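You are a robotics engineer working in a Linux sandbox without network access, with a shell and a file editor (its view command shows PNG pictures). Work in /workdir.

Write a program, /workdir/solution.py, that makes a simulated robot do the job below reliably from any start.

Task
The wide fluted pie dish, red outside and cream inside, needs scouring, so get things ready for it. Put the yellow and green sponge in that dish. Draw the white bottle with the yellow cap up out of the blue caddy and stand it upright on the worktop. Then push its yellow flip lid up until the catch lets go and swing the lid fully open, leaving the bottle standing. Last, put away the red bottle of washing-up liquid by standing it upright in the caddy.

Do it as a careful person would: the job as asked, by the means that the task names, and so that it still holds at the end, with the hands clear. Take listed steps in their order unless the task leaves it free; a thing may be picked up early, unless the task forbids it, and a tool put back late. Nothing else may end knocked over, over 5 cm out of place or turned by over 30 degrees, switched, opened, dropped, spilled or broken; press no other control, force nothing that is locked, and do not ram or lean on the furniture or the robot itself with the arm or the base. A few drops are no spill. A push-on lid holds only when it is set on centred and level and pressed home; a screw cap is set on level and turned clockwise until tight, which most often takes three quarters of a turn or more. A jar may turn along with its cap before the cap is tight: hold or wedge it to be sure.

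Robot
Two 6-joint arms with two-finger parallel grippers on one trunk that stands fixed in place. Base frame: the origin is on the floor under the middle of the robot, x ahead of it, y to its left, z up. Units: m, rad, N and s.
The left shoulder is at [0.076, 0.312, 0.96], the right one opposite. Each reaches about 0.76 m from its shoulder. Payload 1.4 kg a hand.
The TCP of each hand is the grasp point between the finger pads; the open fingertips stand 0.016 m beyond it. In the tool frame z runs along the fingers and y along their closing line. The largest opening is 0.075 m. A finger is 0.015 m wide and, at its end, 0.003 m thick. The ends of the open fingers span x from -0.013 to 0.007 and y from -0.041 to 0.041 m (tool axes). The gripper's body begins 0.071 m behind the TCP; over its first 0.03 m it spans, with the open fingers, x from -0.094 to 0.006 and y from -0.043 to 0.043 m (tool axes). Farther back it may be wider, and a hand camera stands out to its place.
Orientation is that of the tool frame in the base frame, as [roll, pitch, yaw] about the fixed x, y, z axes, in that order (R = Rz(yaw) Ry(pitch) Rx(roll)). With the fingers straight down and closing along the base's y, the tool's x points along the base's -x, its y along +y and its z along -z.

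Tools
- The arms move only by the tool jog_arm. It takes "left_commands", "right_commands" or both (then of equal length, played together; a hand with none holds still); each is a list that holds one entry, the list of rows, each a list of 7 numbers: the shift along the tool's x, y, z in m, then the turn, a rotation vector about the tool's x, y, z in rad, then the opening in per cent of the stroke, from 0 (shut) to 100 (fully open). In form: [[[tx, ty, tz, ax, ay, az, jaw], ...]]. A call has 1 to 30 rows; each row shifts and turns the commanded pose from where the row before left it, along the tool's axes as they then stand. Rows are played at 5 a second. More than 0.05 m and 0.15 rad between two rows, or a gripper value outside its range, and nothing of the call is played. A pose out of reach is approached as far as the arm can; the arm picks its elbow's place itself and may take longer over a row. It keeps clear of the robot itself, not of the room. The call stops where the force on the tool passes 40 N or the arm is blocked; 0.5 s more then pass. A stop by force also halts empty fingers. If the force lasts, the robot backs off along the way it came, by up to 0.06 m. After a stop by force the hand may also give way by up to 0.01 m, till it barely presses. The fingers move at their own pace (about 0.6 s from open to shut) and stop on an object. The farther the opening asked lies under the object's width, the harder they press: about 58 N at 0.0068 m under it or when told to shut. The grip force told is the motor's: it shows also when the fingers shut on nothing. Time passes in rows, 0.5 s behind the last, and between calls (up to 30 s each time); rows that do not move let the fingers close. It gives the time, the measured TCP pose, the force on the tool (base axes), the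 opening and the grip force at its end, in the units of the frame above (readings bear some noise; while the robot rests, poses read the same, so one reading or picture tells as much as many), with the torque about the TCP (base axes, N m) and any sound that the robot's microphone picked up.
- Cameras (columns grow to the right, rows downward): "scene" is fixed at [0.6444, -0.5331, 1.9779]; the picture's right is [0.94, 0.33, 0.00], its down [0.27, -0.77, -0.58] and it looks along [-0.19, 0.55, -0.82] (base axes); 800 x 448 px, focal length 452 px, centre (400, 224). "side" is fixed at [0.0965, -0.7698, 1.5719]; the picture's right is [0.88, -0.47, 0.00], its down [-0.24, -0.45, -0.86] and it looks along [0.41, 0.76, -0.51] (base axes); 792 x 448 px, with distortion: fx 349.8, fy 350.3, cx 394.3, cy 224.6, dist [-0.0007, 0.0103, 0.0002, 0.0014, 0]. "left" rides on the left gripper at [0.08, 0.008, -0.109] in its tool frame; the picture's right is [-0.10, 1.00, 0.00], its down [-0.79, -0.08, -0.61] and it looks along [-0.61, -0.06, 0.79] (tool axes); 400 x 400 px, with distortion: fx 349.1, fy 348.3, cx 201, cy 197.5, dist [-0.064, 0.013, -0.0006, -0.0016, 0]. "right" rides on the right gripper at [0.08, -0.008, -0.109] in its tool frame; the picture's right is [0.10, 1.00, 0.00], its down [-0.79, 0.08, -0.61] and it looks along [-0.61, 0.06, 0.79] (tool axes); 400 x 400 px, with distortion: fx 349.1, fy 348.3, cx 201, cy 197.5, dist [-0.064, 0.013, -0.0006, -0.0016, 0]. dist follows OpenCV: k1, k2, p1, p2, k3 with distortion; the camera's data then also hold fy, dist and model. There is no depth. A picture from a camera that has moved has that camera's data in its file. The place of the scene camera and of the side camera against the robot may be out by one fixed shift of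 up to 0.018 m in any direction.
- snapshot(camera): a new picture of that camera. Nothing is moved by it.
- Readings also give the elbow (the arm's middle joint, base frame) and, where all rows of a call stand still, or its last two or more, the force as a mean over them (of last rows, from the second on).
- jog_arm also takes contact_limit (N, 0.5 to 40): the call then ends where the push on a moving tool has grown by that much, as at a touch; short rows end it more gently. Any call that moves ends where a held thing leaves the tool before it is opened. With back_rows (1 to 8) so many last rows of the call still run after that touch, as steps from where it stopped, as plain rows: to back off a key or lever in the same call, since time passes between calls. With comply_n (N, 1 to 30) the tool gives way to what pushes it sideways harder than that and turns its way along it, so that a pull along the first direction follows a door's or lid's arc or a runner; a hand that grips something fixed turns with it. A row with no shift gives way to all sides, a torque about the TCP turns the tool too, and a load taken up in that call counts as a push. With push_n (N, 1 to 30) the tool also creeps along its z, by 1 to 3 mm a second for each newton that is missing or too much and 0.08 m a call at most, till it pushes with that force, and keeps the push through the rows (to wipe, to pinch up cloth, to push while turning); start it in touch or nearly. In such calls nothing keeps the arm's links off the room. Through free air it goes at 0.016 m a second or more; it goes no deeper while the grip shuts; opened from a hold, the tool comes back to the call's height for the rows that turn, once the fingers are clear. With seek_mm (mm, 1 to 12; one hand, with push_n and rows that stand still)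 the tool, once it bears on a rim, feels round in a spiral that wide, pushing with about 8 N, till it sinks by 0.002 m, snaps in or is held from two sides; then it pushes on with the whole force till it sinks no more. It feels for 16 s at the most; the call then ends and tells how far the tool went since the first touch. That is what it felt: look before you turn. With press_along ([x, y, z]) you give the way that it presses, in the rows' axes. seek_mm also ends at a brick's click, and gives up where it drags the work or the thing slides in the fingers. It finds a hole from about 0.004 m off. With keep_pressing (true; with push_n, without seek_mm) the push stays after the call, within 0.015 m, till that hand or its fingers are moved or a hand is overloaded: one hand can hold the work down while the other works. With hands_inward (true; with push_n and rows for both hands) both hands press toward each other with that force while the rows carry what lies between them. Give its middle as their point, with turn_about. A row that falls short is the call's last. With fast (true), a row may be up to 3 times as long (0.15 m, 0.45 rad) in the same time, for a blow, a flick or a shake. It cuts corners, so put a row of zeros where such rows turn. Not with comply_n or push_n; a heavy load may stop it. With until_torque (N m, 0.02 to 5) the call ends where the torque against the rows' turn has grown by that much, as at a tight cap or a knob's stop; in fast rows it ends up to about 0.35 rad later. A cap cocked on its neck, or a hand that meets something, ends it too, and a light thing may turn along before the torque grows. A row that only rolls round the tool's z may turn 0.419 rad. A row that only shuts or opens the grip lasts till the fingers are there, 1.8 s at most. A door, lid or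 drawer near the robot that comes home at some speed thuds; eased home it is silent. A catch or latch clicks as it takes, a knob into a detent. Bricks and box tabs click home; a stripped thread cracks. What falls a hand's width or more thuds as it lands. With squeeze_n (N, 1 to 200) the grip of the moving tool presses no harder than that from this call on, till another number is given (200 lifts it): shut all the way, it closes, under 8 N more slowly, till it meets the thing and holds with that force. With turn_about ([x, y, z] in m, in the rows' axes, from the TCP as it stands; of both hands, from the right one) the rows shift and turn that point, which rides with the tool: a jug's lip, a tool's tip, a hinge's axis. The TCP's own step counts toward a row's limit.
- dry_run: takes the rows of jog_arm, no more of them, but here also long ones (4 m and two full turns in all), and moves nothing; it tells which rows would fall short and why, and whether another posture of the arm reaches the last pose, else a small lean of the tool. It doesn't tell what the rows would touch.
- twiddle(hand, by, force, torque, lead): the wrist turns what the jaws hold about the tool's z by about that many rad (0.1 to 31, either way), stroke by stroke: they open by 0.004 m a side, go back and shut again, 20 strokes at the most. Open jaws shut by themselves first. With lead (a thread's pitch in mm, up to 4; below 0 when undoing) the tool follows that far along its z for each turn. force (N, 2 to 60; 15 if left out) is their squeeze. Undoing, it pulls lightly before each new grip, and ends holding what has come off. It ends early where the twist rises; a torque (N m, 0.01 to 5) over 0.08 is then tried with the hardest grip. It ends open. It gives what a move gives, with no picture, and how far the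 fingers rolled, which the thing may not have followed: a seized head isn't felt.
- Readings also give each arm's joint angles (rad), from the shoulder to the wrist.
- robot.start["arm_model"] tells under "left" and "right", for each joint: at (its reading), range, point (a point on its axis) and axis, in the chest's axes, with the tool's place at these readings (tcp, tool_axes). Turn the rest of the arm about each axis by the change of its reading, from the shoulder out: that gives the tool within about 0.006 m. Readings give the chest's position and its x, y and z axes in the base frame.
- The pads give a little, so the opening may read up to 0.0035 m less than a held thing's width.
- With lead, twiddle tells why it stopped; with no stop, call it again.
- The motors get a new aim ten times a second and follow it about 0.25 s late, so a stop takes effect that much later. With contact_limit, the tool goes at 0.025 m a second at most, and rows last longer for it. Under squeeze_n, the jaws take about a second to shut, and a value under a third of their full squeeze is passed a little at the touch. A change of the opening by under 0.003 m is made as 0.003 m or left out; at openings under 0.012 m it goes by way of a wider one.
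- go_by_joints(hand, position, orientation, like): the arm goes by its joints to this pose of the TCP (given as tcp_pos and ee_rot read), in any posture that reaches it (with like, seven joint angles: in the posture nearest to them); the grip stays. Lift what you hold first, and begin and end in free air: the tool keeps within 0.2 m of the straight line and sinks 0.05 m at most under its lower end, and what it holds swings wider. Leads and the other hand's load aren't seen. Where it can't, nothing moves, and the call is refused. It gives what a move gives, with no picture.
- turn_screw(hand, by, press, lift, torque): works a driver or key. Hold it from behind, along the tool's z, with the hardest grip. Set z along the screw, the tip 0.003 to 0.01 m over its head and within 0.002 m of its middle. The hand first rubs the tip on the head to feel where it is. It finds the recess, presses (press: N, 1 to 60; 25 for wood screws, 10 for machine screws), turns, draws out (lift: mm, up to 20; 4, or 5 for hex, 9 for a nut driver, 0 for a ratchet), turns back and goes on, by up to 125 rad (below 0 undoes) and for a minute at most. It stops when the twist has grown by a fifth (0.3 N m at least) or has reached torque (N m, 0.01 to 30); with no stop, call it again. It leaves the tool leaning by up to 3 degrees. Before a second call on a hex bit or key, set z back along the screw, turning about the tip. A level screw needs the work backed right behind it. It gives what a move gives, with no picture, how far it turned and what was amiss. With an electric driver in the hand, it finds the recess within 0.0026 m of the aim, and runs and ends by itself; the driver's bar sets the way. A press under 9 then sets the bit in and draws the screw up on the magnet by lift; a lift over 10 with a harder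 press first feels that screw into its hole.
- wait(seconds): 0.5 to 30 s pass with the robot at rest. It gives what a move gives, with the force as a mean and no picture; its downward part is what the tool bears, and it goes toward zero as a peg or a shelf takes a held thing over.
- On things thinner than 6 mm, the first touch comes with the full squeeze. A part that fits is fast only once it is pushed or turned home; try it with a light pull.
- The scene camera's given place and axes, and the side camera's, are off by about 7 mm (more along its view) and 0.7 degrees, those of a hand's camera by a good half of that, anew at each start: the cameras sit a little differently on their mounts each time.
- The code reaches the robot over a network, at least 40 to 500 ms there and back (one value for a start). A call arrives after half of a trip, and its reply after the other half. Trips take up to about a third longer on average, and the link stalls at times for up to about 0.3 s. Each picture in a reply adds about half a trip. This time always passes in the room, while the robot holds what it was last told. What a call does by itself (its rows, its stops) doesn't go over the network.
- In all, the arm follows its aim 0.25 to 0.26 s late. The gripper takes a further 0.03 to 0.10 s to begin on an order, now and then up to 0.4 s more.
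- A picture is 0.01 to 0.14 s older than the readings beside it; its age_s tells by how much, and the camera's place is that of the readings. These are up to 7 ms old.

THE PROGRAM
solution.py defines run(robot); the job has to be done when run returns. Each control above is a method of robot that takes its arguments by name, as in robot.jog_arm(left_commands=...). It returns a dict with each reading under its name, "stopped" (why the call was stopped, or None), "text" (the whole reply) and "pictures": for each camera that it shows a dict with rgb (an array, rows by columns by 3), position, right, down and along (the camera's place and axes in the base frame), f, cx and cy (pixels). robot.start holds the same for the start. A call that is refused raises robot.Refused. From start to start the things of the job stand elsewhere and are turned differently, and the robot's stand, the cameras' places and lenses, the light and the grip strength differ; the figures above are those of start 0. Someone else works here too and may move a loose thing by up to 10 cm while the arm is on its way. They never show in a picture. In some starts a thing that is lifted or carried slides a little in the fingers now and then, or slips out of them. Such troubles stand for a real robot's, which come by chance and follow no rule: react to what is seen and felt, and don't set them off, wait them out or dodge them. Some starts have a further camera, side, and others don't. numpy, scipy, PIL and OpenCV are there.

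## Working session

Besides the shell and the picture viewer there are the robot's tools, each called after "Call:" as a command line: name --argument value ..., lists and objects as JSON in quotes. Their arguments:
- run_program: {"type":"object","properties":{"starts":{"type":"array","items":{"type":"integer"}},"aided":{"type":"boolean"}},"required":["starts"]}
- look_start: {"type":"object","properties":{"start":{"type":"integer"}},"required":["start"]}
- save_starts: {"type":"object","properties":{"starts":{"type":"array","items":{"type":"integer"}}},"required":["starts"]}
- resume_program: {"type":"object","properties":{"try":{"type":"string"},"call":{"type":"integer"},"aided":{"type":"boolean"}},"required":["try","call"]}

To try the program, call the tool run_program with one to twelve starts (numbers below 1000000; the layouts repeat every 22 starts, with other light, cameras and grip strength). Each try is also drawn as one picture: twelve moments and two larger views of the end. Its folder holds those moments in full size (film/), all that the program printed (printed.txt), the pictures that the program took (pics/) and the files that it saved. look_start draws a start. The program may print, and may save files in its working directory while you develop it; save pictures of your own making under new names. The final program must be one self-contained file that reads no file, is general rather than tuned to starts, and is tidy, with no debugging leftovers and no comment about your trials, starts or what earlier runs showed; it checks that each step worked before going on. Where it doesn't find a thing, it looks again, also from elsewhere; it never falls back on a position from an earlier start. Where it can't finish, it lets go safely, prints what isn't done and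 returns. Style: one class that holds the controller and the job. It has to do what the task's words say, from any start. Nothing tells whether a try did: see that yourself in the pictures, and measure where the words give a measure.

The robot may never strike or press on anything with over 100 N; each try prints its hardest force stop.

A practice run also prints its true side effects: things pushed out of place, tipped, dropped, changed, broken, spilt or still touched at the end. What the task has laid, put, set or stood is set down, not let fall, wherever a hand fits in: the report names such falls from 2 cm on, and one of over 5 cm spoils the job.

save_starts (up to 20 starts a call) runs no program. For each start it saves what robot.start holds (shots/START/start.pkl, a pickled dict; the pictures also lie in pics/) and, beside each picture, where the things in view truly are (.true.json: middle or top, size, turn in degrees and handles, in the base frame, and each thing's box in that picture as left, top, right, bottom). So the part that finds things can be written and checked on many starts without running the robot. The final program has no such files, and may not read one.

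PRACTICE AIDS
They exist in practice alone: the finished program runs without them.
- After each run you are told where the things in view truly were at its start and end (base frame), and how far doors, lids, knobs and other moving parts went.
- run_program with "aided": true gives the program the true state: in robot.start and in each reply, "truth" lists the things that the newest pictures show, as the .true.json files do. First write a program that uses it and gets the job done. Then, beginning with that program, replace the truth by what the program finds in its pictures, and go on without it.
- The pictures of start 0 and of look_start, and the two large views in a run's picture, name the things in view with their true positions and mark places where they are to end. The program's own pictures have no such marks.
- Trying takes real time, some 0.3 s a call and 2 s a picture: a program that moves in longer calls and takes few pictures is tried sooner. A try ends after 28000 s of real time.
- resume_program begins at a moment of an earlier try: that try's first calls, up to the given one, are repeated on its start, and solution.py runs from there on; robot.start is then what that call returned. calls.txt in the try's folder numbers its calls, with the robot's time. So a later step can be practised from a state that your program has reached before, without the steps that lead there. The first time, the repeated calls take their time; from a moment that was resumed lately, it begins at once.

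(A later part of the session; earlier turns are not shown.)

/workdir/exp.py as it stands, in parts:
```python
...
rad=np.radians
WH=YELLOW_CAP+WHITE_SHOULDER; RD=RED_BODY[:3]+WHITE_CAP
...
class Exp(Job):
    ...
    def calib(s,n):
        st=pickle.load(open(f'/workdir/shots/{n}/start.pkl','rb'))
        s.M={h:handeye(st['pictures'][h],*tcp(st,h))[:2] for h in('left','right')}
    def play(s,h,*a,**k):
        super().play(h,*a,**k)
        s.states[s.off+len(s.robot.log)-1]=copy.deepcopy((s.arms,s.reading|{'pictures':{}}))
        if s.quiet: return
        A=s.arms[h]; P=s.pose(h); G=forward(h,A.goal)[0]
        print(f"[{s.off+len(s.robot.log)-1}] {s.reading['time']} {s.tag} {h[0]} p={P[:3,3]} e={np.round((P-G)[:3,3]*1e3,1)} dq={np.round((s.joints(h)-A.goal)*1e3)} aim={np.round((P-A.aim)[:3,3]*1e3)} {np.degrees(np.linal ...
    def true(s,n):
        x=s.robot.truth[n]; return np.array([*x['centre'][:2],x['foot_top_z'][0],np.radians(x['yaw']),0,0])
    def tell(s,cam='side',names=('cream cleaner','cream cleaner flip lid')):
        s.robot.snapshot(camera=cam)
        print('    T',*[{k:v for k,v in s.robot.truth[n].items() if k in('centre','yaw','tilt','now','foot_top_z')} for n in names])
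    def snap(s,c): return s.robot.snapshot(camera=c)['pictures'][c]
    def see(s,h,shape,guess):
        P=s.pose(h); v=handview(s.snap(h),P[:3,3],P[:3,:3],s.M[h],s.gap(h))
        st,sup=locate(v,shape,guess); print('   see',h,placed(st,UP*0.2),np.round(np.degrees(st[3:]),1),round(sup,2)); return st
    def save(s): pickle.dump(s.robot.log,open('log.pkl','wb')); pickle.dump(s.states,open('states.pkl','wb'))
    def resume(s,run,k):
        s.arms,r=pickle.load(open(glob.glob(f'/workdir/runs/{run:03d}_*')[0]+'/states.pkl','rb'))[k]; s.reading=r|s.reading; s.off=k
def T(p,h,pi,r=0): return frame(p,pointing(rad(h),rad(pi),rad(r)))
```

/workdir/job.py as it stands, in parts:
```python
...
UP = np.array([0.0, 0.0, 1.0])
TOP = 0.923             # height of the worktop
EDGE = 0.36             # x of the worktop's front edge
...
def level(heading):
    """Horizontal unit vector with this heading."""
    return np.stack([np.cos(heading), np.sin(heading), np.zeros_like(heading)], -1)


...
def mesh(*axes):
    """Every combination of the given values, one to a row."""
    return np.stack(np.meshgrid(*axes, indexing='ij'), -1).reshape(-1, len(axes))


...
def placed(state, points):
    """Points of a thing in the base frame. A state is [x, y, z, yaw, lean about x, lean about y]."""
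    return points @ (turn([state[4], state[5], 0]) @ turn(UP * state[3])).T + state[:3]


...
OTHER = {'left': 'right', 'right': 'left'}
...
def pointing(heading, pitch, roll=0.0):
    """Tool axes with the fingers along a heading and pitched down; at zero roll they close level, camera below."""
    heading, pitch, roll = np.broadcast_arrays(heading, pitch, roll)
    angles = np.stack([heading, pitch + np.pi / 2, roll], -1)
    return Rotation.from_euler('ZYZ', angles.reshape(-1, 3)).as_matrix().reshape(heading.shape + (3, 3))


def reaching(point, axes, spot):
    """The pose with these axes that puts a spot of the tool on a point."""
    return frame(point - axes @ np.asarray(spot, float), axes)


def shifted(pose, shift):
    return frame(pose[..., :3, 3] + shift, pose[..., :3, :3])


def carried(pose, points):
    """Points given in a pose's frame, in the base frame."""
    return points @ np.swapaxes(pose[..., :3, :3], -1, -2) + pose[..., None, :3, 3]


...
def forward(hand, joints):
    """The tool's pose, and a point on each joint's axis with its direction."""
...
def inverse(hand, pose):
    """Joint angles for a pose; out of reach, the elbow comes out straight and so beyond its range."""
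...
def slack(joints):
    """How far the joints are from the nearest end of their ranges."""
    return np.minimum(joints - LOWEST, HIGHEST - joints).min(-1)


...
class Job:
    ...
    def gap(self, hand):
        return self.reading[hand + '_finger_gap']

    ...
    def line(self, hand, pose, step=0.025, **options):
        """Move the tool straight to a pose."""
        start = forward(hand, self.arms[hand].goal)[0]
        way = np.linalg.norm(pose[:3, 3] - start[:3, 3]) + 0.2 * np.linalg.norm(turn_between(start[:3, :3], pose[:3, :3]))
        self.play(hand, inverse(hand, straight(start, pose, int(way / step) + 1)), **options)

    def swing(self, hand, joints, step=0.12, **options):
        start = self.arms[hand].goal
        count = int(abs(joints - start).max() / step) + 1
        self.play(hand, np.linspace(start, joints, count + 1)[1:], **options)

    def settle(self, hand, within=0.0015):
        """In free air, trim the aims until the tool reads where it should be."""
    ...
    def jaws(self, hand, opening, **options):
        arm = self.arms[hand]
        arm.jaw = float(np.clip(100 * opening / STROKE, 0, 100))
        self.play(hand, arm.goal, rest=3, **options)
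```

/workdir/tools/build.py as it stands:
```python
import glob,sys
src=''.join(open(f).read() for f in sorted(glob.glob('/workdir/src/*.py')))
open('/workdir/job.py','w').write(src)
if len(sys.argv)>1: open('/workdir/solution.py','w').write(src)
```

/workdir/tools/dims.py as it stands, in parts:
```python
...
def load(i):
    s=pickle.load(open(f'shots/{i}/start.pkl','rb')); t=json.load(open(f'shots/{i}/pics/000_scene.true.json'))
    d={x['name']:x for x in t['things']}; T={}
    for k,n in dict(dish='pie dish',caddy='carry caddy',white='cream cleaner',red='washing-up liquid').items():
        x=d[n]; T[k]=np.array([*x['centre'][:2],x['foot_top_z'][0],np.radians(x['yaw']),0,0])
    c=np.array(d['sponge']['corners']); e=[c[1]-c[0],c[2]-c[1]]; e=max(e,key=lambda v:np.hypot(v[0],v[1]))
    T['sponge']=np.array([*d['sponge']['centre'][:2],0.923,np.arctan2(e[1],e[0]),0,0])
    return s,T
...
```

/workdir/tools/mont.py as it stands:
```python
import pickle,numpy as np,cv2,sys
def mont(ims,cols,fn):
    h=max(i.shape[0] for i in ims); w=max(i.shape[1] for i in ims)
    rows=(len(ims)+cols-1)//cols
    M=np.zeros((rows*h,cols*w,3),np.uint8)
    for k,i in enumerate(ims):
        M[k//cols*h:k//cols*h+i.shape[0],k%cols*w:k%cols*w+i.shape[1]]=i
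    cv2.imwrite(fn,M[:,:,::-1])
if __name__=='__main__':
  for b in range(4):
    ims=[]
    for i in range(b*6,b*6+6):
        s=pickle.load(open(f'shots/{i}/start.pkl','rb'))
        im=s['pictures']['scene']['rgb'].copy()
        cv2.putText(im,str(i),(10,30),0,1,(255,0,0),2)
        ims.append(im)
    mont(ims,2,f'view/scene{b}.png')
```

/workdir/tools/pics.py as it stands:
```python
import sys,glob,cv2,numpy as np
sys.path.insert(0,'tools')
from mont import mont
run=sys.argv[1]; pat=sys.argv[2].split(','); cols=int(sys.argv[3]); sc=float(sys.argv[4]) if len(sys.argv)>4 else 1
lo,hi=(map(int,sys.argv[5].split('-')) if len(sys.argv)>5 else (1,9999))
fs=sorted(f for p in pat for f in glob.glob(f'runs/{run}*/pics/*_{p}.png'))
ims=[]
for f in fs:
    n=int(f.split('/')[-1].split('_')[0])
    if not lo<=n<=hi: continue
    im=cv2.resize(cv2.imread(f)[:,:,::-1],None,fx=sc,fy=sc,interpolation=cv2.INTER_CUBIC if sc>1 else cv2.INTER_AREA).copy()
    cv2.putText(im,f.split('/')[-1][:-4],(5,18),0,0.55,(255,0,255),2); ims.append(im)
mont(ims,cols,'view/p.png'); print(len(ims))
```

```bash
cd /workdir; head -22 runs/008_start5/printed.txt | cut -c1-200
```

```text
  !!stopped stopped in row 6 (left hand): the held thing left the tool; the commanded pose is now the measured one
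[9] 21.7 lift l p=[0.5356 0.133  1.2015] e=[-0.  0.  0.] dq=[0. 0. 0. 0. 0. 0.] aim=[0. 0. 0.] 0.0 F=[-0.8, 0.5, -1.0] felt=0.2 gap=0.0
[10] 25.9 lift l p=[0.5225 0.1356 1.3398] e=[-6.3 -0.6 50.2] dq=[  -0.  -33.  -25. -131.   -9.    0.] aim=[-2. -0.  3.] 0.7 F=[-4.5, 0.3, -5.5] felt=-0.7 gap=0.0
    T {'centre': [0.53, 0.132, 1.03], 'yaw': -95.0, 'tilt': 0, 'foot_top_z': [0.927, 1.132]} {'centre': [0.53, 0.132, 1.137], 'now': -0.0}
[-0.759   0.6628  0.2402  0.8488  0.2661 -0.0481]
[12] 32.0 carry l p=[ 0.4971 -0.0587  1.3187] e=[ 1.7 -3.1 37.2] dq=[  -2.  -84.  142. -205.   -0.   -2.] aim=[ 1.  1. -4.] 0.8 F=[-2.5, 2.5, -3.3] felt=-2.5 gap=0.0
    T {'centre': [0.53, 0.132, 1.03], 'yaw': -95.0, 'tilt': 0, 'foot_top_z': [0.927, 1.132]} {'centre': [0.53, 0.132, 1.137], 'now': -0.0}
[14] 36.7 carry l p=[ 0.5071 -0.0915  1.2434] e=[-2.9 -1.5 73.8] dq=[  -8.  -37.  -46. -138.   10.   -3.] aim=[-2.  2. 12.] 1.2 F=[1.1, -0.7, 2.4] felt=-0.1 gap=0.0
    T {'centre': [0.53, 0.132, 1.03], 'yaw': -95.0, 'tilt': 0, 'foot_top_z': [0.927, 1.132]} {'centre': [0.53, 0.132, 1.137], 'now': -0.0}
[16] 38.6 carry l p=[ 0.5053 -0.0833  1.1582] e=[ -4.7   6.7 -11.4] dq=[ 2. -6. -2. 73.  3. -5.] aim=[-1. -1.  9.] 1.3 F=[-0.6, -0.1, 0.5] felt=10.0 gap=0.0
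[17] 39.8 carry l p=[ 0.5085 -0.0872  1.1642] e=[-1.5  2.8 -5.4] dq=[ 3. -3.  1. 29. -5.  2.] aim=[-2.  1.  6.] 0.5 F=[-0.7, 0.6, 1.5] felt=7.6 gap=0.0
[18] 41.0 carry l p=[ 0.5095 -0.0887  1.1683] e=[-0.5  1.3 -1.3] dq=[ 2. -3.  3.  8. -3.  2.] aim=[-2.  2.  6.] 0.3 F=[-0.4, 1.0, 0.5] felt=6.6 gap=0.0
    T {'centre': [0.53, 0.132, 1.03], 'yaw': -95.0, 'tilt': 0, 'foot_top_z': [0.927, 1.132]} {'centre': [0.53, 0.132, 1.137], 'now': -0.0}
[20] 42.7 down l p=[ 0.5103 -0.0889  1.1639] e=[ 0.3  1.1 -0.7] dq=[ 3. -4.  8. -5. -5.  3.] aim=[ 2. -2. -7.] 0.7 F=[5.6, -6.4, 5.1] felt=6.0 gap=0.0
[21] 43.9 down l p=[ 0.5093 -0.0895  1.159 ] e=[-0.7  0.5 -0.6] dq=[ 1. -3.  4.  2. -4.  3.] aim=[ 1. -2. -7.] 0.9 F=[3.2, -3.6, 2.0] felt=6.3 gap=0.0
[22] 45.1 down l p=[ 0.5097 -0.0897  1.1537] e=[-0.3  0.3 -0.9] dq=[ 1. -1.  3.  2. -4.  3.] aim=[ 2. -3. -8.] 0.9 F=[4.1, -4.3, 3.3] felt=6.3 gap=0.0
[23] 46.4 down l p=[ 0.5095 -0.0902  1.1476] e=[-0.5 -0.2 -2. ] dq=[-0.  0.  3.  2. -3.  3.] aim=[ 1. -3. -9.] 1.0 F=[0.8, -0.7, -0.9] felt=6.3 gap=0.0
[24] 47.6 down l p=[ 0.5102 -0.0895  1.1438] e=[ 0.2  0.5 -0.8] dq=[ 1.  0.  0.  3. -3.  3.] aim=[ 2. -2. -8.] 0.9 F=[3.6, -4.5, 2.1] felt=6.3 gap=0.0
[25] 48.8 down l p=[ 0.5097 -0.0897  1.137 ] e=[-0.3  0.3 -2.6] dq=[ 0. -1.  6. -0. -2.  3.] aim=[ 1. -2. -9.] 1.0 F=[4.5, -4.7, 2.0] felt=6.2 gap=0.0
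[26] 50.0 down l p=[ 0.5094 -0.0906  1.1322] e=[-0.6 -0.6 -2.4] dq=[-2.  2.  3.  1. -0.  2.] aim=[ 1. -3. -9.] 1.0 F=[2.2, -1.0, 1.1] felt=6.3 gap=0.0
[27] 51.3 down l p=[ 0.51   -0.0903  1.1278] e=[ 0.  -0.3 -1.8] dq=[-0.  3. -1.  4. -1.  3.] aim=[ 2. -3. -9.] 1.0 F=[3.6, -3.3, 1.5] felt=6.4 gap=0.0
[28] 52.5 down l p=[ 0.5097 -0.0898  1.1246] e=[-0.3  0.2 -0. ] dq=[ 0. -1. -1.  4. -2.  3.] aim=[ 1. -2. -7.] 0.8 F=[4.3, -5.1, 2.8] felt=6.4 gap=0.0
```

```bash
cd /workdir
cat > solution.py <<'E'
import sys; sys.path.insert(0,'/workdir')
from exp import *
def run(robot):
    d=Exp(robot); d.calib(5); L='left'; R='right'; d.resume(8,8)
    try:
        a=d.arms[L]; P=forward(L,a.goal)[0]; a.spot=P[:3,:3].T@[0,0,-0.11]
        d.tag='lift'
        d.line(L,shifted(P,[0,0,0.02]),step=0.005,force=[0,0,-5.5],rest=2)
        if d.gap(L)<0.02: return
        d.line(L,T(P[:3,3]+[0,0,0.15],-50,8),step=0.02,rest=10,force=[0,0,-6.2]); d.tell()
        d.tag='carry'
        Q=T([0.48,-0.04,P[2,3]+0.14],-30,0); print(inverse(L,Q))
        d.line(L,Q,step=0.02,rest=10); d.tell()
        Q=T([0.51,-0.09,P[2,3]],-25,9)
        d.line(L,shifted(Q,[0,0,0.03]),step=0.02,rest=10); d.settle(L); d.tell()
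        d.tag='down'
        for k in range(1,10):
            d.line(L,shifted(Q,[0,0,0.03-0.005*k])); 
        d.tell()
        d.play(L,[inverse(L,shifted(Q,[0,0,-0.004]))]*4,force=[0,0,0]); d.tell()
        d.jaws(L,0.075); d.tell()
        d.line(L,shifted(Q,-0.09*level(rad(-25))))
    finally:
        d.save()
E
```

```text
(no output)
```

Call:
resume_program --try "008_start5" --call 8 --aided true

```text
start 5: the program ran to its end; ended at 23 s after 1 calls; force stops 0; side effects: none; picture: runs/009_start5/film.png
truly, at the start (base frame, m): sponge middle [0.414, -0.078, 0.939]; pie dish middle [0.684, -0.297, 0.945], turned 107.0 degrees; cream cleaner middle [0.541, 0.134, 1.03], turned -90.0 degrees; main worktop top [0.74, -0.16, 0.923], turned -90.0 degrees; cream cleaner flip lid middle [0.541, 0.134, 1.137], turned to -0.0 degrees (shut 0.0, open 150.0); washing-up liquid middle [0.429, -0.289, 1.035], turned 172.0 degrees; carry caddy middle [0.6, 0.224, 1.028], turned -90.0 degrees; grey-blue bowl middle [0.55, -0.566, 0.965], turned -90.0 degrees; cutlery drawer middle [0.575, 0.399, 0.718], slid to 0.0 (shut 0.0, open 0.42)
truly, at the end (base frame, m): sponge middle [0.414, -0.078, 0.939]; pie dish middle [0.684, -0.297, 0.945], turned 107.0 degrees; cream cleaner middle [0.527, 0.133, 1.03], turned -94.0 degrees; main worktop top [0.74, -0.16, 0.923], turned -90.0 degrees; cream cleaner flip lid middle [0.528, 0.133, 1.138], turned to -0.0 degrees (shut 0.0, open 150.0); washing-up liquid middle [0.429, -0.289, 1.035], turned 172.0 degrees; carry caddy middle [0.6, 0.224, 1.028], turned -90.0 degrees; clear clip box middle [0.86, 0.184, 0.969], turned -90.0 degrees; grey-blue bowl middle [0.55, -0.566, 0.965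], turned -90.0 degrees
truly, parts that move: cream cleaner flip lid turns from 0 (shut) to 150 (open) degrees: -0 at the start, -0 to -0 on the way, -0 at the end; cutlery drawer slides from 0 (shut) to 420 (open) mm: 0 at the start, 0 to 0 on the way, 0 at the end
  !!stopped stopped in row 7 (left hand): the held thing left the tool; the commanded pose is now the measured one
[9] 22.4 lift l p=[0.536  0.1336 1.1982] e=[0. 0. 0.] dq=[0. 0. 0. 0. 0. 0.] aim=[0. 0. 0.] 0.0 F=[-0.1, -0.3, -0.2] felt=0.2 gap=0.0
```

```bash
cd /workdir; head -14 runs/009*/printed.txt | cut -c1-200
```

```text
  !!stopped stopped in row 7 (left hand): the held thing left the tool; the commanded pose is now the measured one
[9] 22.4 lift l p=[0.536  0.1336 1.1982] e=[0. 0. 0.] dq=[0. 0. 0. 0. 0. 0.] aim=[0. 0. 0.] 0.0 F=[-0.1, -0.3, -0.2] felt=0.2 gap=0.0
```

```bash
cd /workdir; python3 - <<'E'
import pickle
for r,ks in(('007',(9,12,14)),('008',(6,7,8,9))):
  L=pickle.load(open(f'runs/{r}_start5/log.pkl','rb'))
  for k in ks: x=L[k]; print(r,k,x['time'],x['left_tcp_pos'],x['left_ee_rot'],x['left_finger_gap'],x['left_grasp_force'])
L=pickle.load(open(f'runs/009_start5/log.pkl','rb')); print(L[1]['text'][-400:])
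E
ls runs/009_start5/film; python3 tools/pics.py 7 left 4 1
```

```text
007 9 18.0 [0.5286, 0.1363, 1.1405] [3.14, 1.394, 2.265] 0.075 0.0
007 12 21.0 [0.5304, 0.1366, 1.1426] [3.054, 1.4, 2.185] 0.0406 54.4
007 14 23.4 [0.5312, 0.1358, 1.1529] [-3.077, 1.377, 2.34] 0.0405 53.2
008 6 16.3 [0.5276, 0.1381, 1.1388] [3.14, 1.395, 2.267] 0.075 0.0
008 7 17.6 [0.5298, 0.1359, 1.14] [3.124, 1.396, 2.253] 0.075 0.0
008 8 19.6 [0.5325, 0.1373, 1.141] [3.037, 1.398, 2.176] 0.0404 52.7
008 9 21.7 [0.5356, 0.133, 1.2015] [2.199, 1.454, 1.33] 0.0 43.0
ight_grasp_force: 0.0
right_joint angles: [-0.244, -0.574, 0.0, 1.59, 1.079, 1.354, -0.12]
right_elbow: [-0.0602, -0.27, 1.182]
left joints allow a turn about the tool's z of: [1.745, -2.094]
chest position: [0.0001, -0.0001, 0.9598]
chest axes: [[1.0, 0.0, 0.0], [0.0, 1.0, 0.0], [0.0, 0.0, 1.0]]
stopped in row 7 (left hand): the held thing left the tool; the commanded pose is now the measured one
00_0s.png
01_0s.png
02_5s.png
03_5s.png
04_11s.png
05_11s.png
06_16s.png
07_16s.png
08_22s.png
09_22s.png
10_23s.png
11_23s.pngTraceback (most recent call last):
  File "/workdir/tools/pics.py", line 13, in <module>
    mont(ims,cols,'view/p.png'); print(len(ims))
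    ~~~~^^^^^^^^^^^^^^^^^^^^^^^
  File "/workdir/tools/mont.py", line 3, in mont
    h=max(i.shape[0] for i in ims); w=max(i.shape[1] for i in ims)
ValueError: max() iterable argument is empty
```

View /workdir/view/p.png

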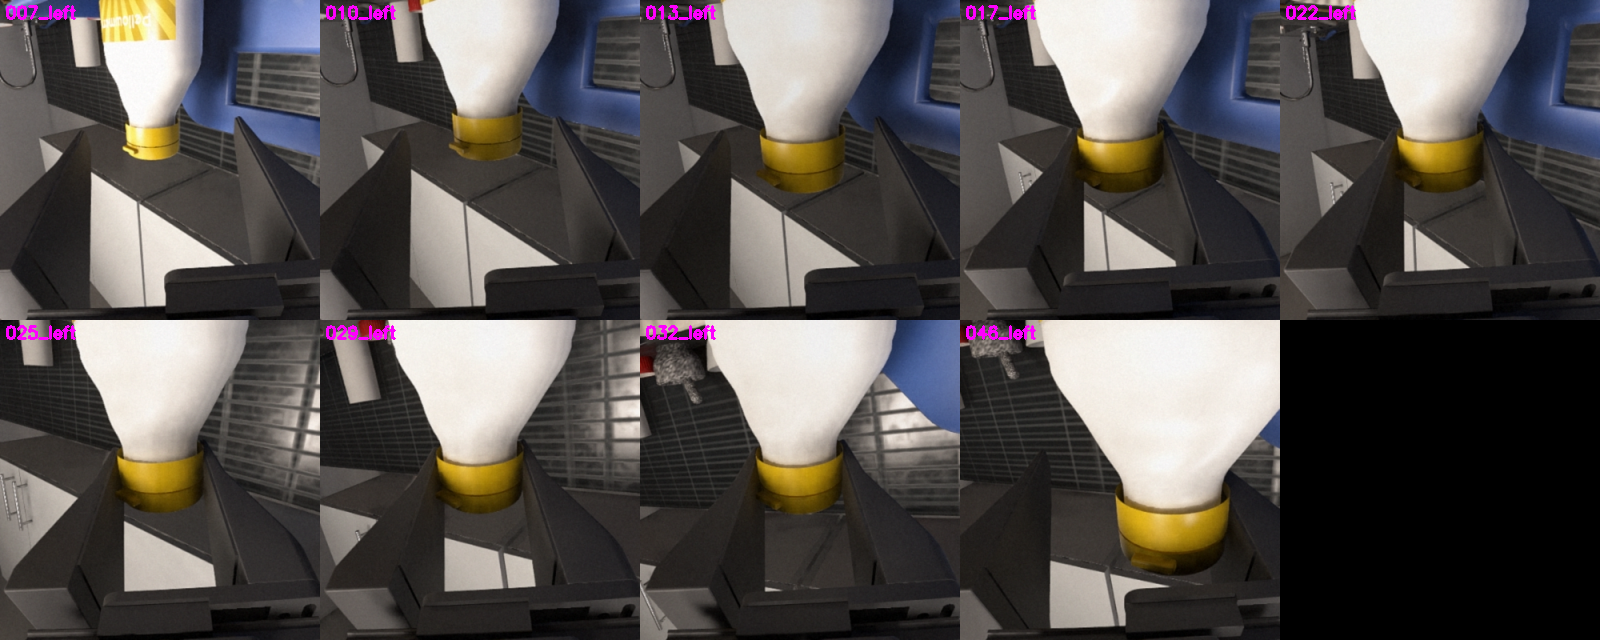

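```bash
cd /workdir; cat tools/pics.py; cat > src/e_room.py <<'E'
# ---------------------------------------------------------------- room to move

# Balls [x, y, z, radius] in the tool frame; a finger's are given for shut jaws.
FINGER_BALLS = np.array([[-0.001, 0.001, 0.010, 0.006], [-0.007, 0.002, -0.004, 0.011], [-0.005, 0.005, -0.024, 0.012],
                         [-0.03, 0.005, -0.024, 0.012], [-0.008, 0.013, -0.045, 0.015], [-0.05, 0.013, -0.045, 0.015]])
HAND_BALLS = np.vstack([mesh([-0.012, -0.05, -0.085], [-0.027, 0, 0.027], [-0.078], [0.02]),
                        mesh([-0.044], [0], [-0.11, -0.14, -0.17], [0.036]),
                        mesh([0, 0.025, 0.05], [0], [-0.123], [0.012]), [[0.081, 0, -0.118, 0.022]]])

# Upright blocks [half length, half width, corner radius, height, wall thickness or 0 if solid].
BLOCKS = {'sponge': [[0.048, 0.033, 0.004, 0.032, 0]],
          'dish': [[0.12, 0.12, 0.12, 0.046, 0.016]],
          'caddy': [[0.176, 0.126, 0.03, 0.118, 0.01], [0.17, 0.005, 0.002, 0.14, 0], [0.125, 0.005, 0.002, 0.18, 0],
                    [0.085, 0.005, 0.002, 0.212, 0]],
          'white': [[0.04, 0.023, 0.018, 0.16, 0], [0.028, 0.022, 0.021, 0.215, 0]],
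          'red': [[0.039, 0.025, 0.02, 0.15, 0], [0.025, 0.019, 0.018, 0.175, 0], [0.015, 0.015, 0.015, 0.226, 0]]}


def blocks_of(name, state):
    """A thing's blocks as rows [x, y, yaw, half length, half width, corner radius, height, wall]."""
    yaw = state[3] if name == 'sponge' or name == 'dish' else state[3]
    return np.array([[state[0], state[1], yaw, *block] for block in BLOCKS[name]])


def arm_balls(hand, joints, opening, load=None):
    """Centres and radii of balls that cover the arm from the elbow on, and what it carries."""
    pose, points, _ = forward(hand, joints)
    finger = FINGER_BALLS + [0, opening / 2, 0, 0]
    balls = np.vstack([finger, finger * [1, -1, 1, 1], HAND_BALLS] + ([] if load is None else [load]))
    part = np.linspace(0, 1, 6)[:, None]
    forearm = points[..., 2:3, :] * (1 - part) + points[..., 3:4, :] * part
    return np.concatenate([carried(pose, balls[:, :3]), forearm], -2), np.r_[balls[:, 3], np.full(len(part), 0.045)]


def room(centres, radii, blocks):
    """Least distance from the balls to the blocks."""
    centres = centres.astype(np.float32)
    least = np.full(centres.shape[:-1], 1.0, np.float32)
    for x, y, yaw, length, width, corner, height, wall in np.asarray(blocks, np.float32):
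        dx, dy = centres[..., 0] - x, centres[..., 1] - y
        u = abs(dx * np.cos(yaw) + dy * np.sin(yaw)) - (length - corner)
        v = abs(dy * np.cos(yaw) - dx * np.sin(yaw)) - (width - corner)
        beside = np.hypot(np.maximum(u, 0), np.maximum(v, 0)) + np.minimum(np.maximum(u, v), 0) - corner
        beside = abs(beside) - wall / 2 if wall else beside
        above = centres[..., 2] - np.float32(TOP) - height
        least = np.minimum(least, np.hypot(np.maximum(beside, 0), np.maximum(above, 0)) + np.minimum(np.maximum(beside, above), 0))
    return (least - radii).min(-1)


def apart(first, second):
    """Least distance between two sets of balls."""
    (a, ra), (b, rb) = first, second
    squares = (a * a).sum(-1)[..., :, None] + (b * b).sum(-1)[..., None, :] - 2 * a @ np.swapaxes(b, -1, -2)
    return (np.sqrt(np.maximum(squares, 0)) - ra[:, None] - rb).min((-1, -2))


FURNITURE = np.array([[EDGE + 1, 0, 0, 1, 2, 0.001, 0, 0], [0, 0, 0, 0.05, 0.05, 0.05, 1, 0]])


E
python3 tools/build.py; cat > tools/feas.py <<'E'
from dims import *
rad=np.radians; rng=np.random.default_rng(0)
def blk(T,names):
    o=[FURNITURE]
    for n in names:
        st=T[n].copy()
        if n=='caddy': st[3]=np.pi/2
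        o.append(blocks_of(n,st))
    return np.vstack(o)
def sc(h,P,op,B,load=None):
    q=inverse(h,P); b=arm_balls(h,q,op,load)
    return np.minimum(room(*b,B),0.15*slack(q)),b
for i in range(22):
    s,T=load(i); B=blk(T,['caddy','dish','red']); out=[]
    N=6000
    x=rng.uniform(0.41,0.62,N); y=T['caddy'][1]-rng.uniform(0.22,0.5,N); foot=np.c_[x,y,np.full(N,TOP)]
    free=room(foot[:,None]+[0,0,0.04],np.array([0.04]),B[2:])
    for holder,roll in[('left',0),('left',90),('left',-90),('right',0),('right',90),('right',-90),(None,0),(None,90)]:
        psi=rad(rng.uniform(-70,70,N)); m=np.minimum(free,0.04)
        hs=psi+rad(rng.uniform(-65,-20,N))
        m=np.minimum(m,sc('left',reaching(foot+0.203*UP,pointing(hs,rad(5)),[0,0,0]),0.075,B)[0])
        m=np.minimum(m,sc('left',reaching(foot+0.24*UP,pointing(hs,rad(5)),[0,0,0]),0.075,B)[0])
        fl=OTHER[holder] if holder else 'left'
        hb=None
        if holder:
            hh=psi+(-1 if holder=='left' else 1)*np.pi/2; zz=rng.uniform(0.09,0.145,N)[:,None]; A=pointing(hh,rad(rng.uniform(0,25,N)))
            m=np.minimum(m,sc(holder,reaching(foot+zz*UP,A,[0,0,0.07]),0.075,B)[0])
            a,hb=sc(holder,reaching(foot+zz*UP,A,[0,0,0.005]),0.05,B); m=np.minimum(m,a)
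        hf=psi+rad(rng.uniform(-20,20,N))
        for ss,h,p in[(-0.05,0.2,0),(-0.02,0.2,0),(0.045,0.222,20 if roll else 5)]:
            a,b=sc(fl,reaching(foot+h*UP+ss*level(psi),pointing(hf,rad(p),rad(roll)),[0,0,0.016]),0,B); m=np.minimum(m,a)
            if hb: m=np.minimum(m,apart(b,hb)+0.01)
        k=m.argmax(); out.append(f"{holder and holder[0]}{roll}:{m[k]*1e3:3.0f}({x[k]:.2f},{y[k]-T['caddy'][1]:.2f},{np.degrees(psi[k]):3.0f})")
    print(i,*out)
E
time python3 tools/feas.py
```

```text
import sys,glob,cv2,numpy as np
sys.path.insert(0,'tools')
from mont import mont
run=sys.argv[1]; pat=sys.argv[2].split(','); cols=int(sys.argv[3]); sc=float(sys.argv[4]) if len(sys.argv)>4 else 1
lo,hi=(map(int,sys.argv[5].split('-')) if len(sys.argv)>5 else (1,9999))
fs=sorted(f for p in pat for f in glob.glob(f'runs/{run}*/pics/*_{p}.png'))
ims=[]
for f in fs:
    n=int(f.split('/')[-1].split('_')[0])
    if not lo<=n<=hi: continue
    im=cv2.resize(cv2.imread(f)[:,:,::-1],None,fx=sc,fy=sc,interpolation=cv2.INTER_CUBIC if sc>1 else cv2.INTER_AREA).copy()
    cv2.putText(im,f.split('/')[-1][:-4],(5,18),0,0.55,(255,0,255),2); ims.append(im)
mont(ims,cols,'view/p.png'); print(len(ims))
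0 l0: 38(0.42,-0.29, 47) l90: 36(0.42,-0.31, 36) l-90: 26(0.41,-0.33, 40) r0: 35(0.43,-0.29,-45) r90: 23(0.42,-0.24,-40) r-90: 40(0.41,-0.36,-67) None0: 40(0.41,-0.36,-46) None90: 40(0.44,-0.29, -8)
1 l0: 40(0.42,-0.28, 63) l90: 34(0.41,-0.30, 44) l-90: 23(0.41,-0.32, 14) r0: 40(0.41,-0.24,-42) r90: 22(0.44,-0.27,-46) r-90: 37(0.42,-0.23,-30) None0: 40(0.48,-0.34,  4) None90: 40(0.50,-0.26, 12)
2 l0: 39(0.42,-0.24, 42) l90: 36(0.41,-0.25, 32) l-90: 22(0.45,-0.35, 18) r0: 33(0.41,-0.29,-58) r90: 27(0.43,-0.22,-45) r-90: 37(0.41,-0.24,-40) None0: 40(0.41,-0.25,-61) None90: 40(0.46,-0.28,-20)
3 l0: 40(0.42,-0.29, 48) l90: 40(0.42,-0.25, 32) l-90: 27(0.43,-0.25, 52) r0: 35(0.43,-0.33,-66) r90: 27(0.42,-0.31,-57) r-90: 39(0.42,-0.25,-47) None0: 40(0.49,-0.44,-11) None90: 40(0.47,-0.38,-30)
4 l0: 30(0.46,-0.34, 26) l90: 29(0.41,-0.28, 21) l-90: 18(0.42,-0.33, 44) r0: 34(0.41,-0.25,-29) r90: 18(0.46,-0.28,-38) r-90: 40(0.41,-0.29,-39) None0: 40(0.43,-0.30,-24) None90: 40(0.44,-0.35,-15)
5 l0: 40(0.42,-0.24, 52) l90: 40(0.42,-0.23, 46) l-90: 24(0.44,-0.26, 35) r0: 39(0.44,-0.31,-48) r90: 30(0.41,-0.32,-47) r-90: 40(0.42,-0.24,-58) None0: 40(0.49,-0.34,-42) None90: 40(0.44,-0.26, -8)
6 l0: 40(0.42,-0.24, 58) l90: 39(0.41,-0.27, 42) l-90: 24(0.43,-0.24, 54) r0: 38(0.42,-0.31,-38) r90: 24(0.41,-0.24,-43) r-90: 40(0.41,-0.37,-41) None0: 40(0.44,-0.32,-29) None90: 40(0.43,-0.35,-69)
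7 l0: 40(0.42,-0.29, 46) l90: 40(0.41,-0.27, 65) l-90: 26(0.43,-0.34, 59) r0: 40(0.42,-0.38,-43) r90: 34(0.41,-0.48,-65) r-90: 40(0.41,-0.46,-52) None0: 40(0.44,-0.38,-33) None90: 40(0.44,-0.38,-39)
8 l0: 34(0.43,-0.25, 35) l90: 29(0.41,-0.25, 11) l-90: 20(0.41,-0.29, 32) r0: 25(0.42,-0.26,-59) r90: 20(0.42,-0.27,-61) r-90: 29(0.41,-0.26,-58) None0: 40(0.45,-0.25,-39) None90: 40(0.41,-0.26, -3)
9 l0: 40(0.42,-0.28, 65) l90: 38(0.44,-0.38, 30) l-90: 26(0.42,-0.29, 52) r0: 40(0.41,-0.41,-69) r90: 25(0.41,-0.42,-61) r-90: 40(0.42,-0.34,-49) None0: 40(0.42,-0.41,-28) None90: 40(0.48,-0.31,  3)
10 l0: 40(0.41,-0.27, 42) l90: 33(0.41,-0.28, 25) l-90: 29(0.41,-0.22, 41) r0: 34(0.41,-0.23,-69) r90: 28(0.42,-0.23,-49) r-90: 40(0.41,-0.30,-59) None0: 40(0.47,-0.34,-32) None90: 40(0.51,-0.37,-42)
11 l0: 38(0.42,-0.31, 35) l90: 40(0.41,-0.25, 58) l-90: 26(0.41,-0.28, 24) r0: 40(0.41,-0.25,-48) r90: 29(0.47,-0.29,-43) r-90: 40(0.41,-0.38,-41) None0: 40(0.48,-0.30, -4) None90: 40(0.42,-0.39,-51)
12 l0: 39(0.41,-0.31, 58) l90: 34(0.43,-0.35, 18) l-90: 24(0.41,-0.28, 29) r0: 37(0.43,-0.38,-68) r90: 27(0.44,-0.37,-64) r-90: 40(0.42,-0.38,-62) None0: 40(0.42,-0.31,-25) None90: 40(0.43,-0.26,-34)
13 l0: 40(0.41,-0.33, 40) l90: 40(0.41,-0.22, 53) l-90: 23(0.42,-0.27, 37) r0: 40(0.42,-0.33,-53) r90: 32(0.41,-0.31,-53) r-90: 40(0.42,-0.33,-50) None0: 40(0.44,-0.34, -9) None90: 40(0.46,-0.33,-32)
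14 l0: 34(0.42,-0.22, 41) l90: 31(0.43,-0.26, 24) l-90: 20(0.45,-0.37,  8) r0: 37(0.42,-0.27,-61) r90: 18(0.44,-0.24,-60) r-90: 40(0.41,-0.27,-63) None0: 40(0.43,-0.32,-13) None90: 40(0.42,-0.35,-52)
15 l0: 22(0.44,-0.27, 46) l90: 25(0.44,-0.28, 33) l-90: 18(0.42,-0.25, 32) r0: 26(0.41,-0.30,-34) r90: 11(0.42,-0.23,-39) r-90: 30(0.41,-0.27,-37) None0: 40(0.42,-0.29,-23) None90: 28(0.42,-0.24,-39)
16 l0: 34(0.42,-0.28, 48) l90: 35(0.41,-0.30, 30) l-90: 21(0.41,-0.25, 32) r0: 27(0.44,-0.25,-44) r90: 16(0.41,-0.27,-42) r-90: 35(0.42,-0.28,-43) None0: 40(0.42,-0.29,  2) None90: 40(0.42,-0.26,-34)
17 l0: 40(0.41,-0.32, 46) l90: 33(0.42,-0.29, 48) l-90: 21(0.42,-0.29, 37) r0: 38(0.42,-0.37,-65) r90: 24(0.42,-0.35,-51) r-90: 36(0.42,-0.33,-41) None0: 40(0.46,-0.34,-25) None90: 40(0.44,-0.27,-24)
18 l0: 37(0.42,-0.24, 47) l90: 35(0.42,-0.23, 53) l-90: 20(0.41,-0.34, 40) r0: 36(0.41,-0.26,-42) r90: 20(0.43,-0.26,-52) r-90: 39(0.41,-0.26,-65) None0: 40(0.48,-0.33,-15) None90: 40(0.45,-0.30,-39)
19 l0: 33(0.43,-0.29, 49) l90: 26(0.41,-0.27, 37) l-90: 19(0.43,-0.33, 41) r0: 26(0.42,-0.28,-33) r90: 16(0.42,-0.28,-37) r-90: 24(0.48,-0.25,-53) None0: 40(0.48,-0.27,  8) None90: 40(0.49,-0.27,  0)
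20 l0: 38(0.41,-0.31, 52) l90: 40(0.41,-0.27, 67) l-90: 26(0.44,-0.30, 60) r0: 40(0.42,-0.39,-67) r90: 28(0.42,-0.38,-51) r-90: 36(0.42,-0.34,-29) None0: 40(0.41,-0.37,-29) None90: 40(0.43,-0.35,-13)
21 l0: 38(0.41,-0.27, 32) l90: 37(0.42,-0.23, 45) l-90: 25(0.41,-0.25, 28) r0: 37(0.42,-0.22,-46) r90: 26(0.42,-0.22,-48) r-90: 39(0.41,-0.24,-57) None0: 40(0.46,-0.27,-16) None90: 40(0.47,-0.27,-21)
real	1m49.830s
user	1m29.088s
sys	0m20.697s
```

```bash
cd /workdir; cat > tools/mock2.py <<'E'
import sys,pickle,json,importlib.util; sys.path[:0]=['/workdir','/workdir/tools']
import exp; from exp import *
n=int(sys.argv[1]); st=pickle.load(open(f'shots/{n}/start.pkl','rb')); st['truth']=json.load(open(f'shots/{n}/pics/000_scene.true.json'))
class R:
    start=st; Refused=Exception
    def snapshot(s,camera): return {'pictures':st['pictures']}
def play(s,h,goals,force=None,rest=1,**k):
    goals=np.atleast_2d(goals); a=s.arms[h]; a.goal=goals[-1]; P=forward(h,a.goal)[0]; a.aim=P
    s.reading[h+'_tcp_pos']=P[:3,3]; s.reading[h+'_ee_rot']=Rotation.from_matrix(P[:3,:3]).as_euler('xyz'); s.reading[h+'_finger_gap']=0.04; s.reading['stopped']=None
    print(s.tag,h,P[:3,3],'slack',round(slack(goals).min(),2),'!!!!' if slack(goals).min()<0.05 else '')
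Exp.play=play; Exp.see=lambda s,h,sh,g:g; Exp.tell=lambda *a,**k:0; Exp.save=lambda s:0
import solution; solution.run(R())
E
cat > solution.py <<'E'
import sys; sys.path.insert(0,'/workdir')
from exp import *
def run(robot):
    d=Exp(robot); d.calib(7); L='left'; R='right'; a=d.arms[L]
    try:
        d.quiet=True
        for h,y in((R,-0.35),(L,0.3)):
            d.line(h,T([0.27,y,1.0],0,80)); d.swing(h,inverse(h,T([0.28,y,1.18],0,30)))
        w=d.true('cream cleaner'); A=pointing(rad(-55),rad(8)); f=level(rad(-55))
        def G(w): return reaching(placed(w,UP*0.203),A,[-0.005,0,0.0])
        d.quiet=False
        for k in range(3):
            d.line(L,shifted(G(w),-0.06*f),force=[0,0,0]); w=d.see(L,WH,w)
            d.line(L,G(w),step=0.015); w=d.see(L,WH,w); d.line(L,G(w))
            d.jaws(L,0); P=G(w); a.spot=A.T@[0,0,-0.11]; d.tag='lift'
            d.line(L,shifted(P,[0,0,0.03]),step=0.005,force=[0,0,-6.2],rest=2)
            if d.gap(L)>0.02: break
            a.force*=0; d.jaws(L,0.075)
        d.line(L,T(P[:3,3]+[-0.01,0,0.15],-55,2),step=0.02,rest=8); d.tell()
        d.tag='carry'
        Q=T([0.43,-0.05,P[2,3]],-10,8)
        d.line(L,T([0.43,-0.03,P[2,3]+0.14],-20,2),step=0.02,rest=8)
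        d.line(L,shifted(Q,[0,0,0.025]),step=0.02,rest=8); d.tell()
        d.tag='down'
        for k in range(1,8):
            d.line(L,shifted(Q,[0,0,0.025-0.006*k])); 
        d.tell()
        d.play(L,[inverse(L,shifted(Q,[0,0,-0.004]))]*4,force=[0,0,0]); d.tell()
        d.jaws(L,0.075); d.tag='hold'
        d.line(L,shifted(Q,-0.08*level(rad(-10)))); d.tell()
        w=d.true('cream cleaner') if d.robot.log[-1].get('truth') else np.array([0.43,-0.05,0.923,rad(-45),0,0])
        psi=w[3]+np.pi/2; H=pointing(psi-np.pi/2,rad(8)); F=pointing(psi,0.0)
        d.line(L,reaching(placed(w,UP*0.14),H,[0,0,0.09])); w=d.see(L,WH,w)
        d.line(L,reaching(placed(w,UP*0.125),H,[0,0,0.008]),step=0.015); d.snap(L)
        d.tag='flip'; d.arms[R].jaw=0
        w=d.true('cream cleaner') if d.robot.log[-2].get('truth') else w
        d.swing(R,inverse(R,reaching(placed(w,UP*0.2),F,[0,0,0.09]))); w=d.see(R,WH,w)
        d.line(R,reaching(placed(w,UP*0.2),F,[-0.007,0,0.05])); w=d.see(R,WH,w); d.tell(); d.snap('scene')
    finally:
        d.save()
E
python3 tools/mock2.py 7
```

```text
 right [ 0.27 -0.35  1.  ] slack 0.27 
 right [ 0.28 -0.35  1.18] slack 0.32 
 left [0.27 0.3  1.  ] slack 0.27 
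 left [0.28 0.3  1.18] slack 0.33 
 left [0.5062 0.2507 1.125 ] slack 0.38 
 left [0.5406 0.2016 1.125 ] slack 0.41 
 left [0.5406 0.2016 1.125 ] slack 0.51 
 left [0.5406 0.2016 1.125 ] slack 0.51 
lift left [0.5406 0.2016 1.155 ] slack 0.51 
lift left [0.5306 0.2016 1.275 ] slack 0.48 
carry left [ 0.43  -0.03   1.265] slack 0.55 
carry left [ 0.43 -0.05  1.15] slack 0.74 
down left [ 0.43  -0.05   1.144] slack 0.74 
down left [ 0.43  -0.05   1.138] slack 0.74 
down left [ 0.43  -0.05   1.132] slack 0.74 
down left [ 0.43  -0.05   1.126] slack 0.74 
down left [ 0.43 -0.05  1.12] slack 0.74 
down left [ 0.43  -0.05   1.114] slack 0.74 
down left [ 0.43  -0.05   1.108] slack 0.74 
down left [ 0.43  -0.05   1.121] slack 0.74 
down left [ 0.43  -0.05   1.121] slack 0.74 
hold left [ 0.3512 -0.0361  1.125 ] slack 0.57 
hold left [0.4739 0.2694 1.0517] slack -1.3 !!!!
hold left [0.5014 0.2034 1.0367] slack -1.26 !!!!
flip right [0.451 0.201 1.127] slack 0.38 
flip right [0.491 0.201 1.12 ] slack 0.04 !!!!
/workdir/solution.py:37: UserWarning: Gimbal lock detected. Setting third angle to zero since it is not possible to uniquely determine all angles.
  d.swing(R,inverse(R,reaching(placed(w,UP*0.2),F,[0,0,0.09]))); w=d.see(R,WH,w)
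/workdir/solution.py:38: UserWarning: Gimbal lock detected. Setting third angle to zero since it is not possible to uniquely determine all angles.
  d.line(R,reaching(placed(w,UP*0.2),F,[-0.007,0,0.05])); w=d.see(R,WH,w); d.tell(); d.snap('scene')
```

```bash
cd /workdir; sed -i "s/if d.robot.log\[-1\].get('truth') else/if not hasattr(d,'mock') else/; /d.robot.log\[-2\]/d" solution.py; sed -i "s/^Exp.play=play;/Exp.mock=1; Exp.play=play;/" tools/mock2.py; python3 tools/mock2.py 7 2>/dev/null | tail -5
```

```text
hold left [ 0.3512 -0.0361  1.125 ] slack 0.57 
hold left [0.367  0.013  1.0755] slack 0.68 
hold left [ 0.4244 -0.0444  1.0491] slack 0.73 
flip right [ 0.3664 -0.1136  1.123 ] slack 0.58 
flip right [ 0.3946 -0.0854  1.116 ] slack 0.63 
```

Call:
run_program --starts '[7]' --aided true

```text
start 7: the program ran to its end; ended at 62 s after 39 calls; force stops 0; side effects: cream cleaner is still touched; picture: runs/010_start7/film.png
truly, at the start (base frame, m): sponge middle [0.408, 0.067, 0.939]; pie dish middle [0.705, -0.071, 0.945], turned 6.0 degrees; cream cleaner middle [0.541, 0.201, 1.03], turned -90.0 degrees; main worktop top [0.74, -0.06, 0.923], turned -90.0 degrees; cream cleaner flip lid middle [0.541, 0.201, 1.137], turned to -0.0 degrees (shut 0.0, open 150.0); washing-up liquid middle [0.512, -0.247, 1.035], turned 93.0 degrees; carry caddy middle [0.6, 0.291, 1.028], turned -90.0 degrees; grey-blue bowl middle [0.55, -0.499, 0.965], turned -90.0 degrees; cutlery drawer middle [0.575, 0.499, 0.718], slid to 0.0 (shut 0.0, open 0.42)
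truly, at the end (base frame, m): sponge middle [0.408, 0.067, 0.939]; pie dish middle [0.705, -0.071, 0.945], turned 6.0 degrees; cream cleaner middle [0.413, -0.062, 1.026], turned -46.0 degrees; main worktop top [0.74, -0.06, 0.923], turned -90.0 degrees; cream cleaner flip lid middle [0.416, -0.059, 1.134], turned to -0.0 degrees (shut 0.0, open 150.0); washing-up liquid middle [0.512, -0.247, 1.035], turned 93.0 degrees; carry caddy middle [0.6, 0.291, 1.028], turned -90.0 degrees
truly, parts that move: cream cleaner flip lid turns from 0 (shut) to 150 (open) degrees: -0 at the start, -0 to 1.4 on the way, -0 at the end; cutlery drawer slides from 0 (shut) to 420 (open) mm: 0 at the start, 0 to 0 on the way, 0 at the end; front lid clip turns from 0 (shut) to 90 (open) degrees: 0 at the start, 0 to 0 on the way, 0 at the end
41.3 down l p=[ 0.4301 -0.0488  1.1175] e=[0.1 1.2 5.3] dq=[ -2.  -5.   1. -17.  11.  11.] aim=[ -2.   4. -38.] 9.0 F=[0.4, -1.5, -3.9] felt=5.3 gap=0.0418
[21] 42.4 down l p=[ 0.4307 -0.0491  1.1175] e=[ 0.7  0.9 11.3] dq=[ -3.  -6.  -6. -28.  19.  16.] aim=[ -2.   4. -32.] 8.0 F=[1.2, -2.3, -1.9] felt=4.6 gap=0.0418
[22] 43.5 down l p=[ 0.4312 -0.0486  1.1175] e=[ 1.2  1.4 17.3] dq=[ -4. -11.  -7. -46.  26.  20.] aim=[ -1.   5. -26.] 6.9 F=[1.1, -1.1, -0.2] felt=3.6 gap=0.0418
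[23] 44.5 down l p=[ 0.4317 -0.0489  1.1177] e=[ 1.7  1.1 23.5] dq=[ -5. -14. -14. -57.  32.  22.] aim=[ -1.   5. -20.] 5.9 F=[1.9, -1.8, 1.1] felt=2.9 gap=0.0418
    T {'centre': [0.414, -0.058, 1.027], 'yaw': -45.0, 'tilt': 5, 'foot_top_z': [0.922, 1.132]} {'centre': [0.417, -0.05, 1.135], 'now': 1.4}
[25] 46.5 down l p=[ 0.4302 -0.0493  1.117 ] e=[0.2 0.7 9.8] dq=[ -4.  -6.  -3. -28.  19.  17.] aim=[ 2.  1. -0.] 1.2 F=[-1.0, 3.4, -2.7] felt=-1.5 gap=0.0418
    T {'centre': [0.413, -0.058, 1.027], 'yaw': -46.0, 'tilt': 4, 'foot_top_z': [0.922, 1.132]} {'centre': [0.416, -0.051, 1.135], 'now': 0.6}
[27] 48.5 down l p=[ 0.4291 -0.0493  1.1133] e=[-0.9  0.7  6.1] dq=[-4. -6. -5. -6. 14.  4.] aim=[ 1.  1. -4.] 0.8 F=[1.1, -0.5, 0.1] felt=-0.3 gap=0.0748
[28] 50.2 hold l p=[ 0.3502 -0.0369  1.1098] e=[-1.  -0.8 -1.4] dq=[ -3.  -2.  13. -21.  -2.   6.] aim=[ 2. -4. -1.] 0.6 F=[2.4, -2.7, 0.7] felt=-1.2 gap=0.0748
    T {'centre': [0.41, -0.066, 1.026], 'yaw': -46.0, 'tilt': 0, 'foot_top_z': [0.923, 1.128]} {'centre': [0.409, -0.066, 1.133], 'now': -0.0}
[30] 52.9 hold l p=[ 0.3469 -0.0012  1.0745] e=[-1.2  0.7 -1. ] dq=[-4. -5.  9. -6.  7.  1.] aim=[-0. -2. -1.] 0.4 F=[2.2, -2.8, 1.4] felt=-0.2 gap=0.0748
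   see left [ 0.4227 -0.0589  1.1007] [-43.8  -2.2   0.7] 0.62
[32] 55.6 hold l p=[ 0.4161 -0.0566  1.0239] e=[-0.2 -0.5 -3. ] dq=[-3.  6.  3. -4.  8. -2.] aim=[-4.  1. -4.] 0.7 F=[-2.8, 1.5, -0.1] felt=-0.2 gap=0.0748
[34] 59.1 flip r p=[ 0.359  -0.1215  1.0953] e=[ 1.  -0.1 -5.4] dq=[-9. 13.  2.  1. 19. -1.] aim=[ 2. -2.  3.] 0.4 F=[-0.4, -0.7, 1.7] felt=0.1 gap=0.0
   see right [ 0.4283 -0.0469  1.1293] [-44.4  -2.8  -0.7] 0.33
[36] 61.0 flip r p=[ 0.3951 -0.0825  1.1178] e=[ 2.8 -0.8 -4.5] dq=[-8. 13. -5.  8.  7.  3.] aim=[ 0. -3. -7.] 1.3 F=[-2.1, -1.4, -2.6] felt=0.4 gap=0.0
   see right [ 0.4414 -0.0421  1.1369] [-42.3   1.    3.8] 0.42
    T {'centre': [0.413, -0.062, 1.026], 'yaw': -46.0, 'tilt': 3, 'foot_top_z': [0.923, 1.13]} {'centre': [0.416, -0.059, 1.134], 'now': -0.0}
```

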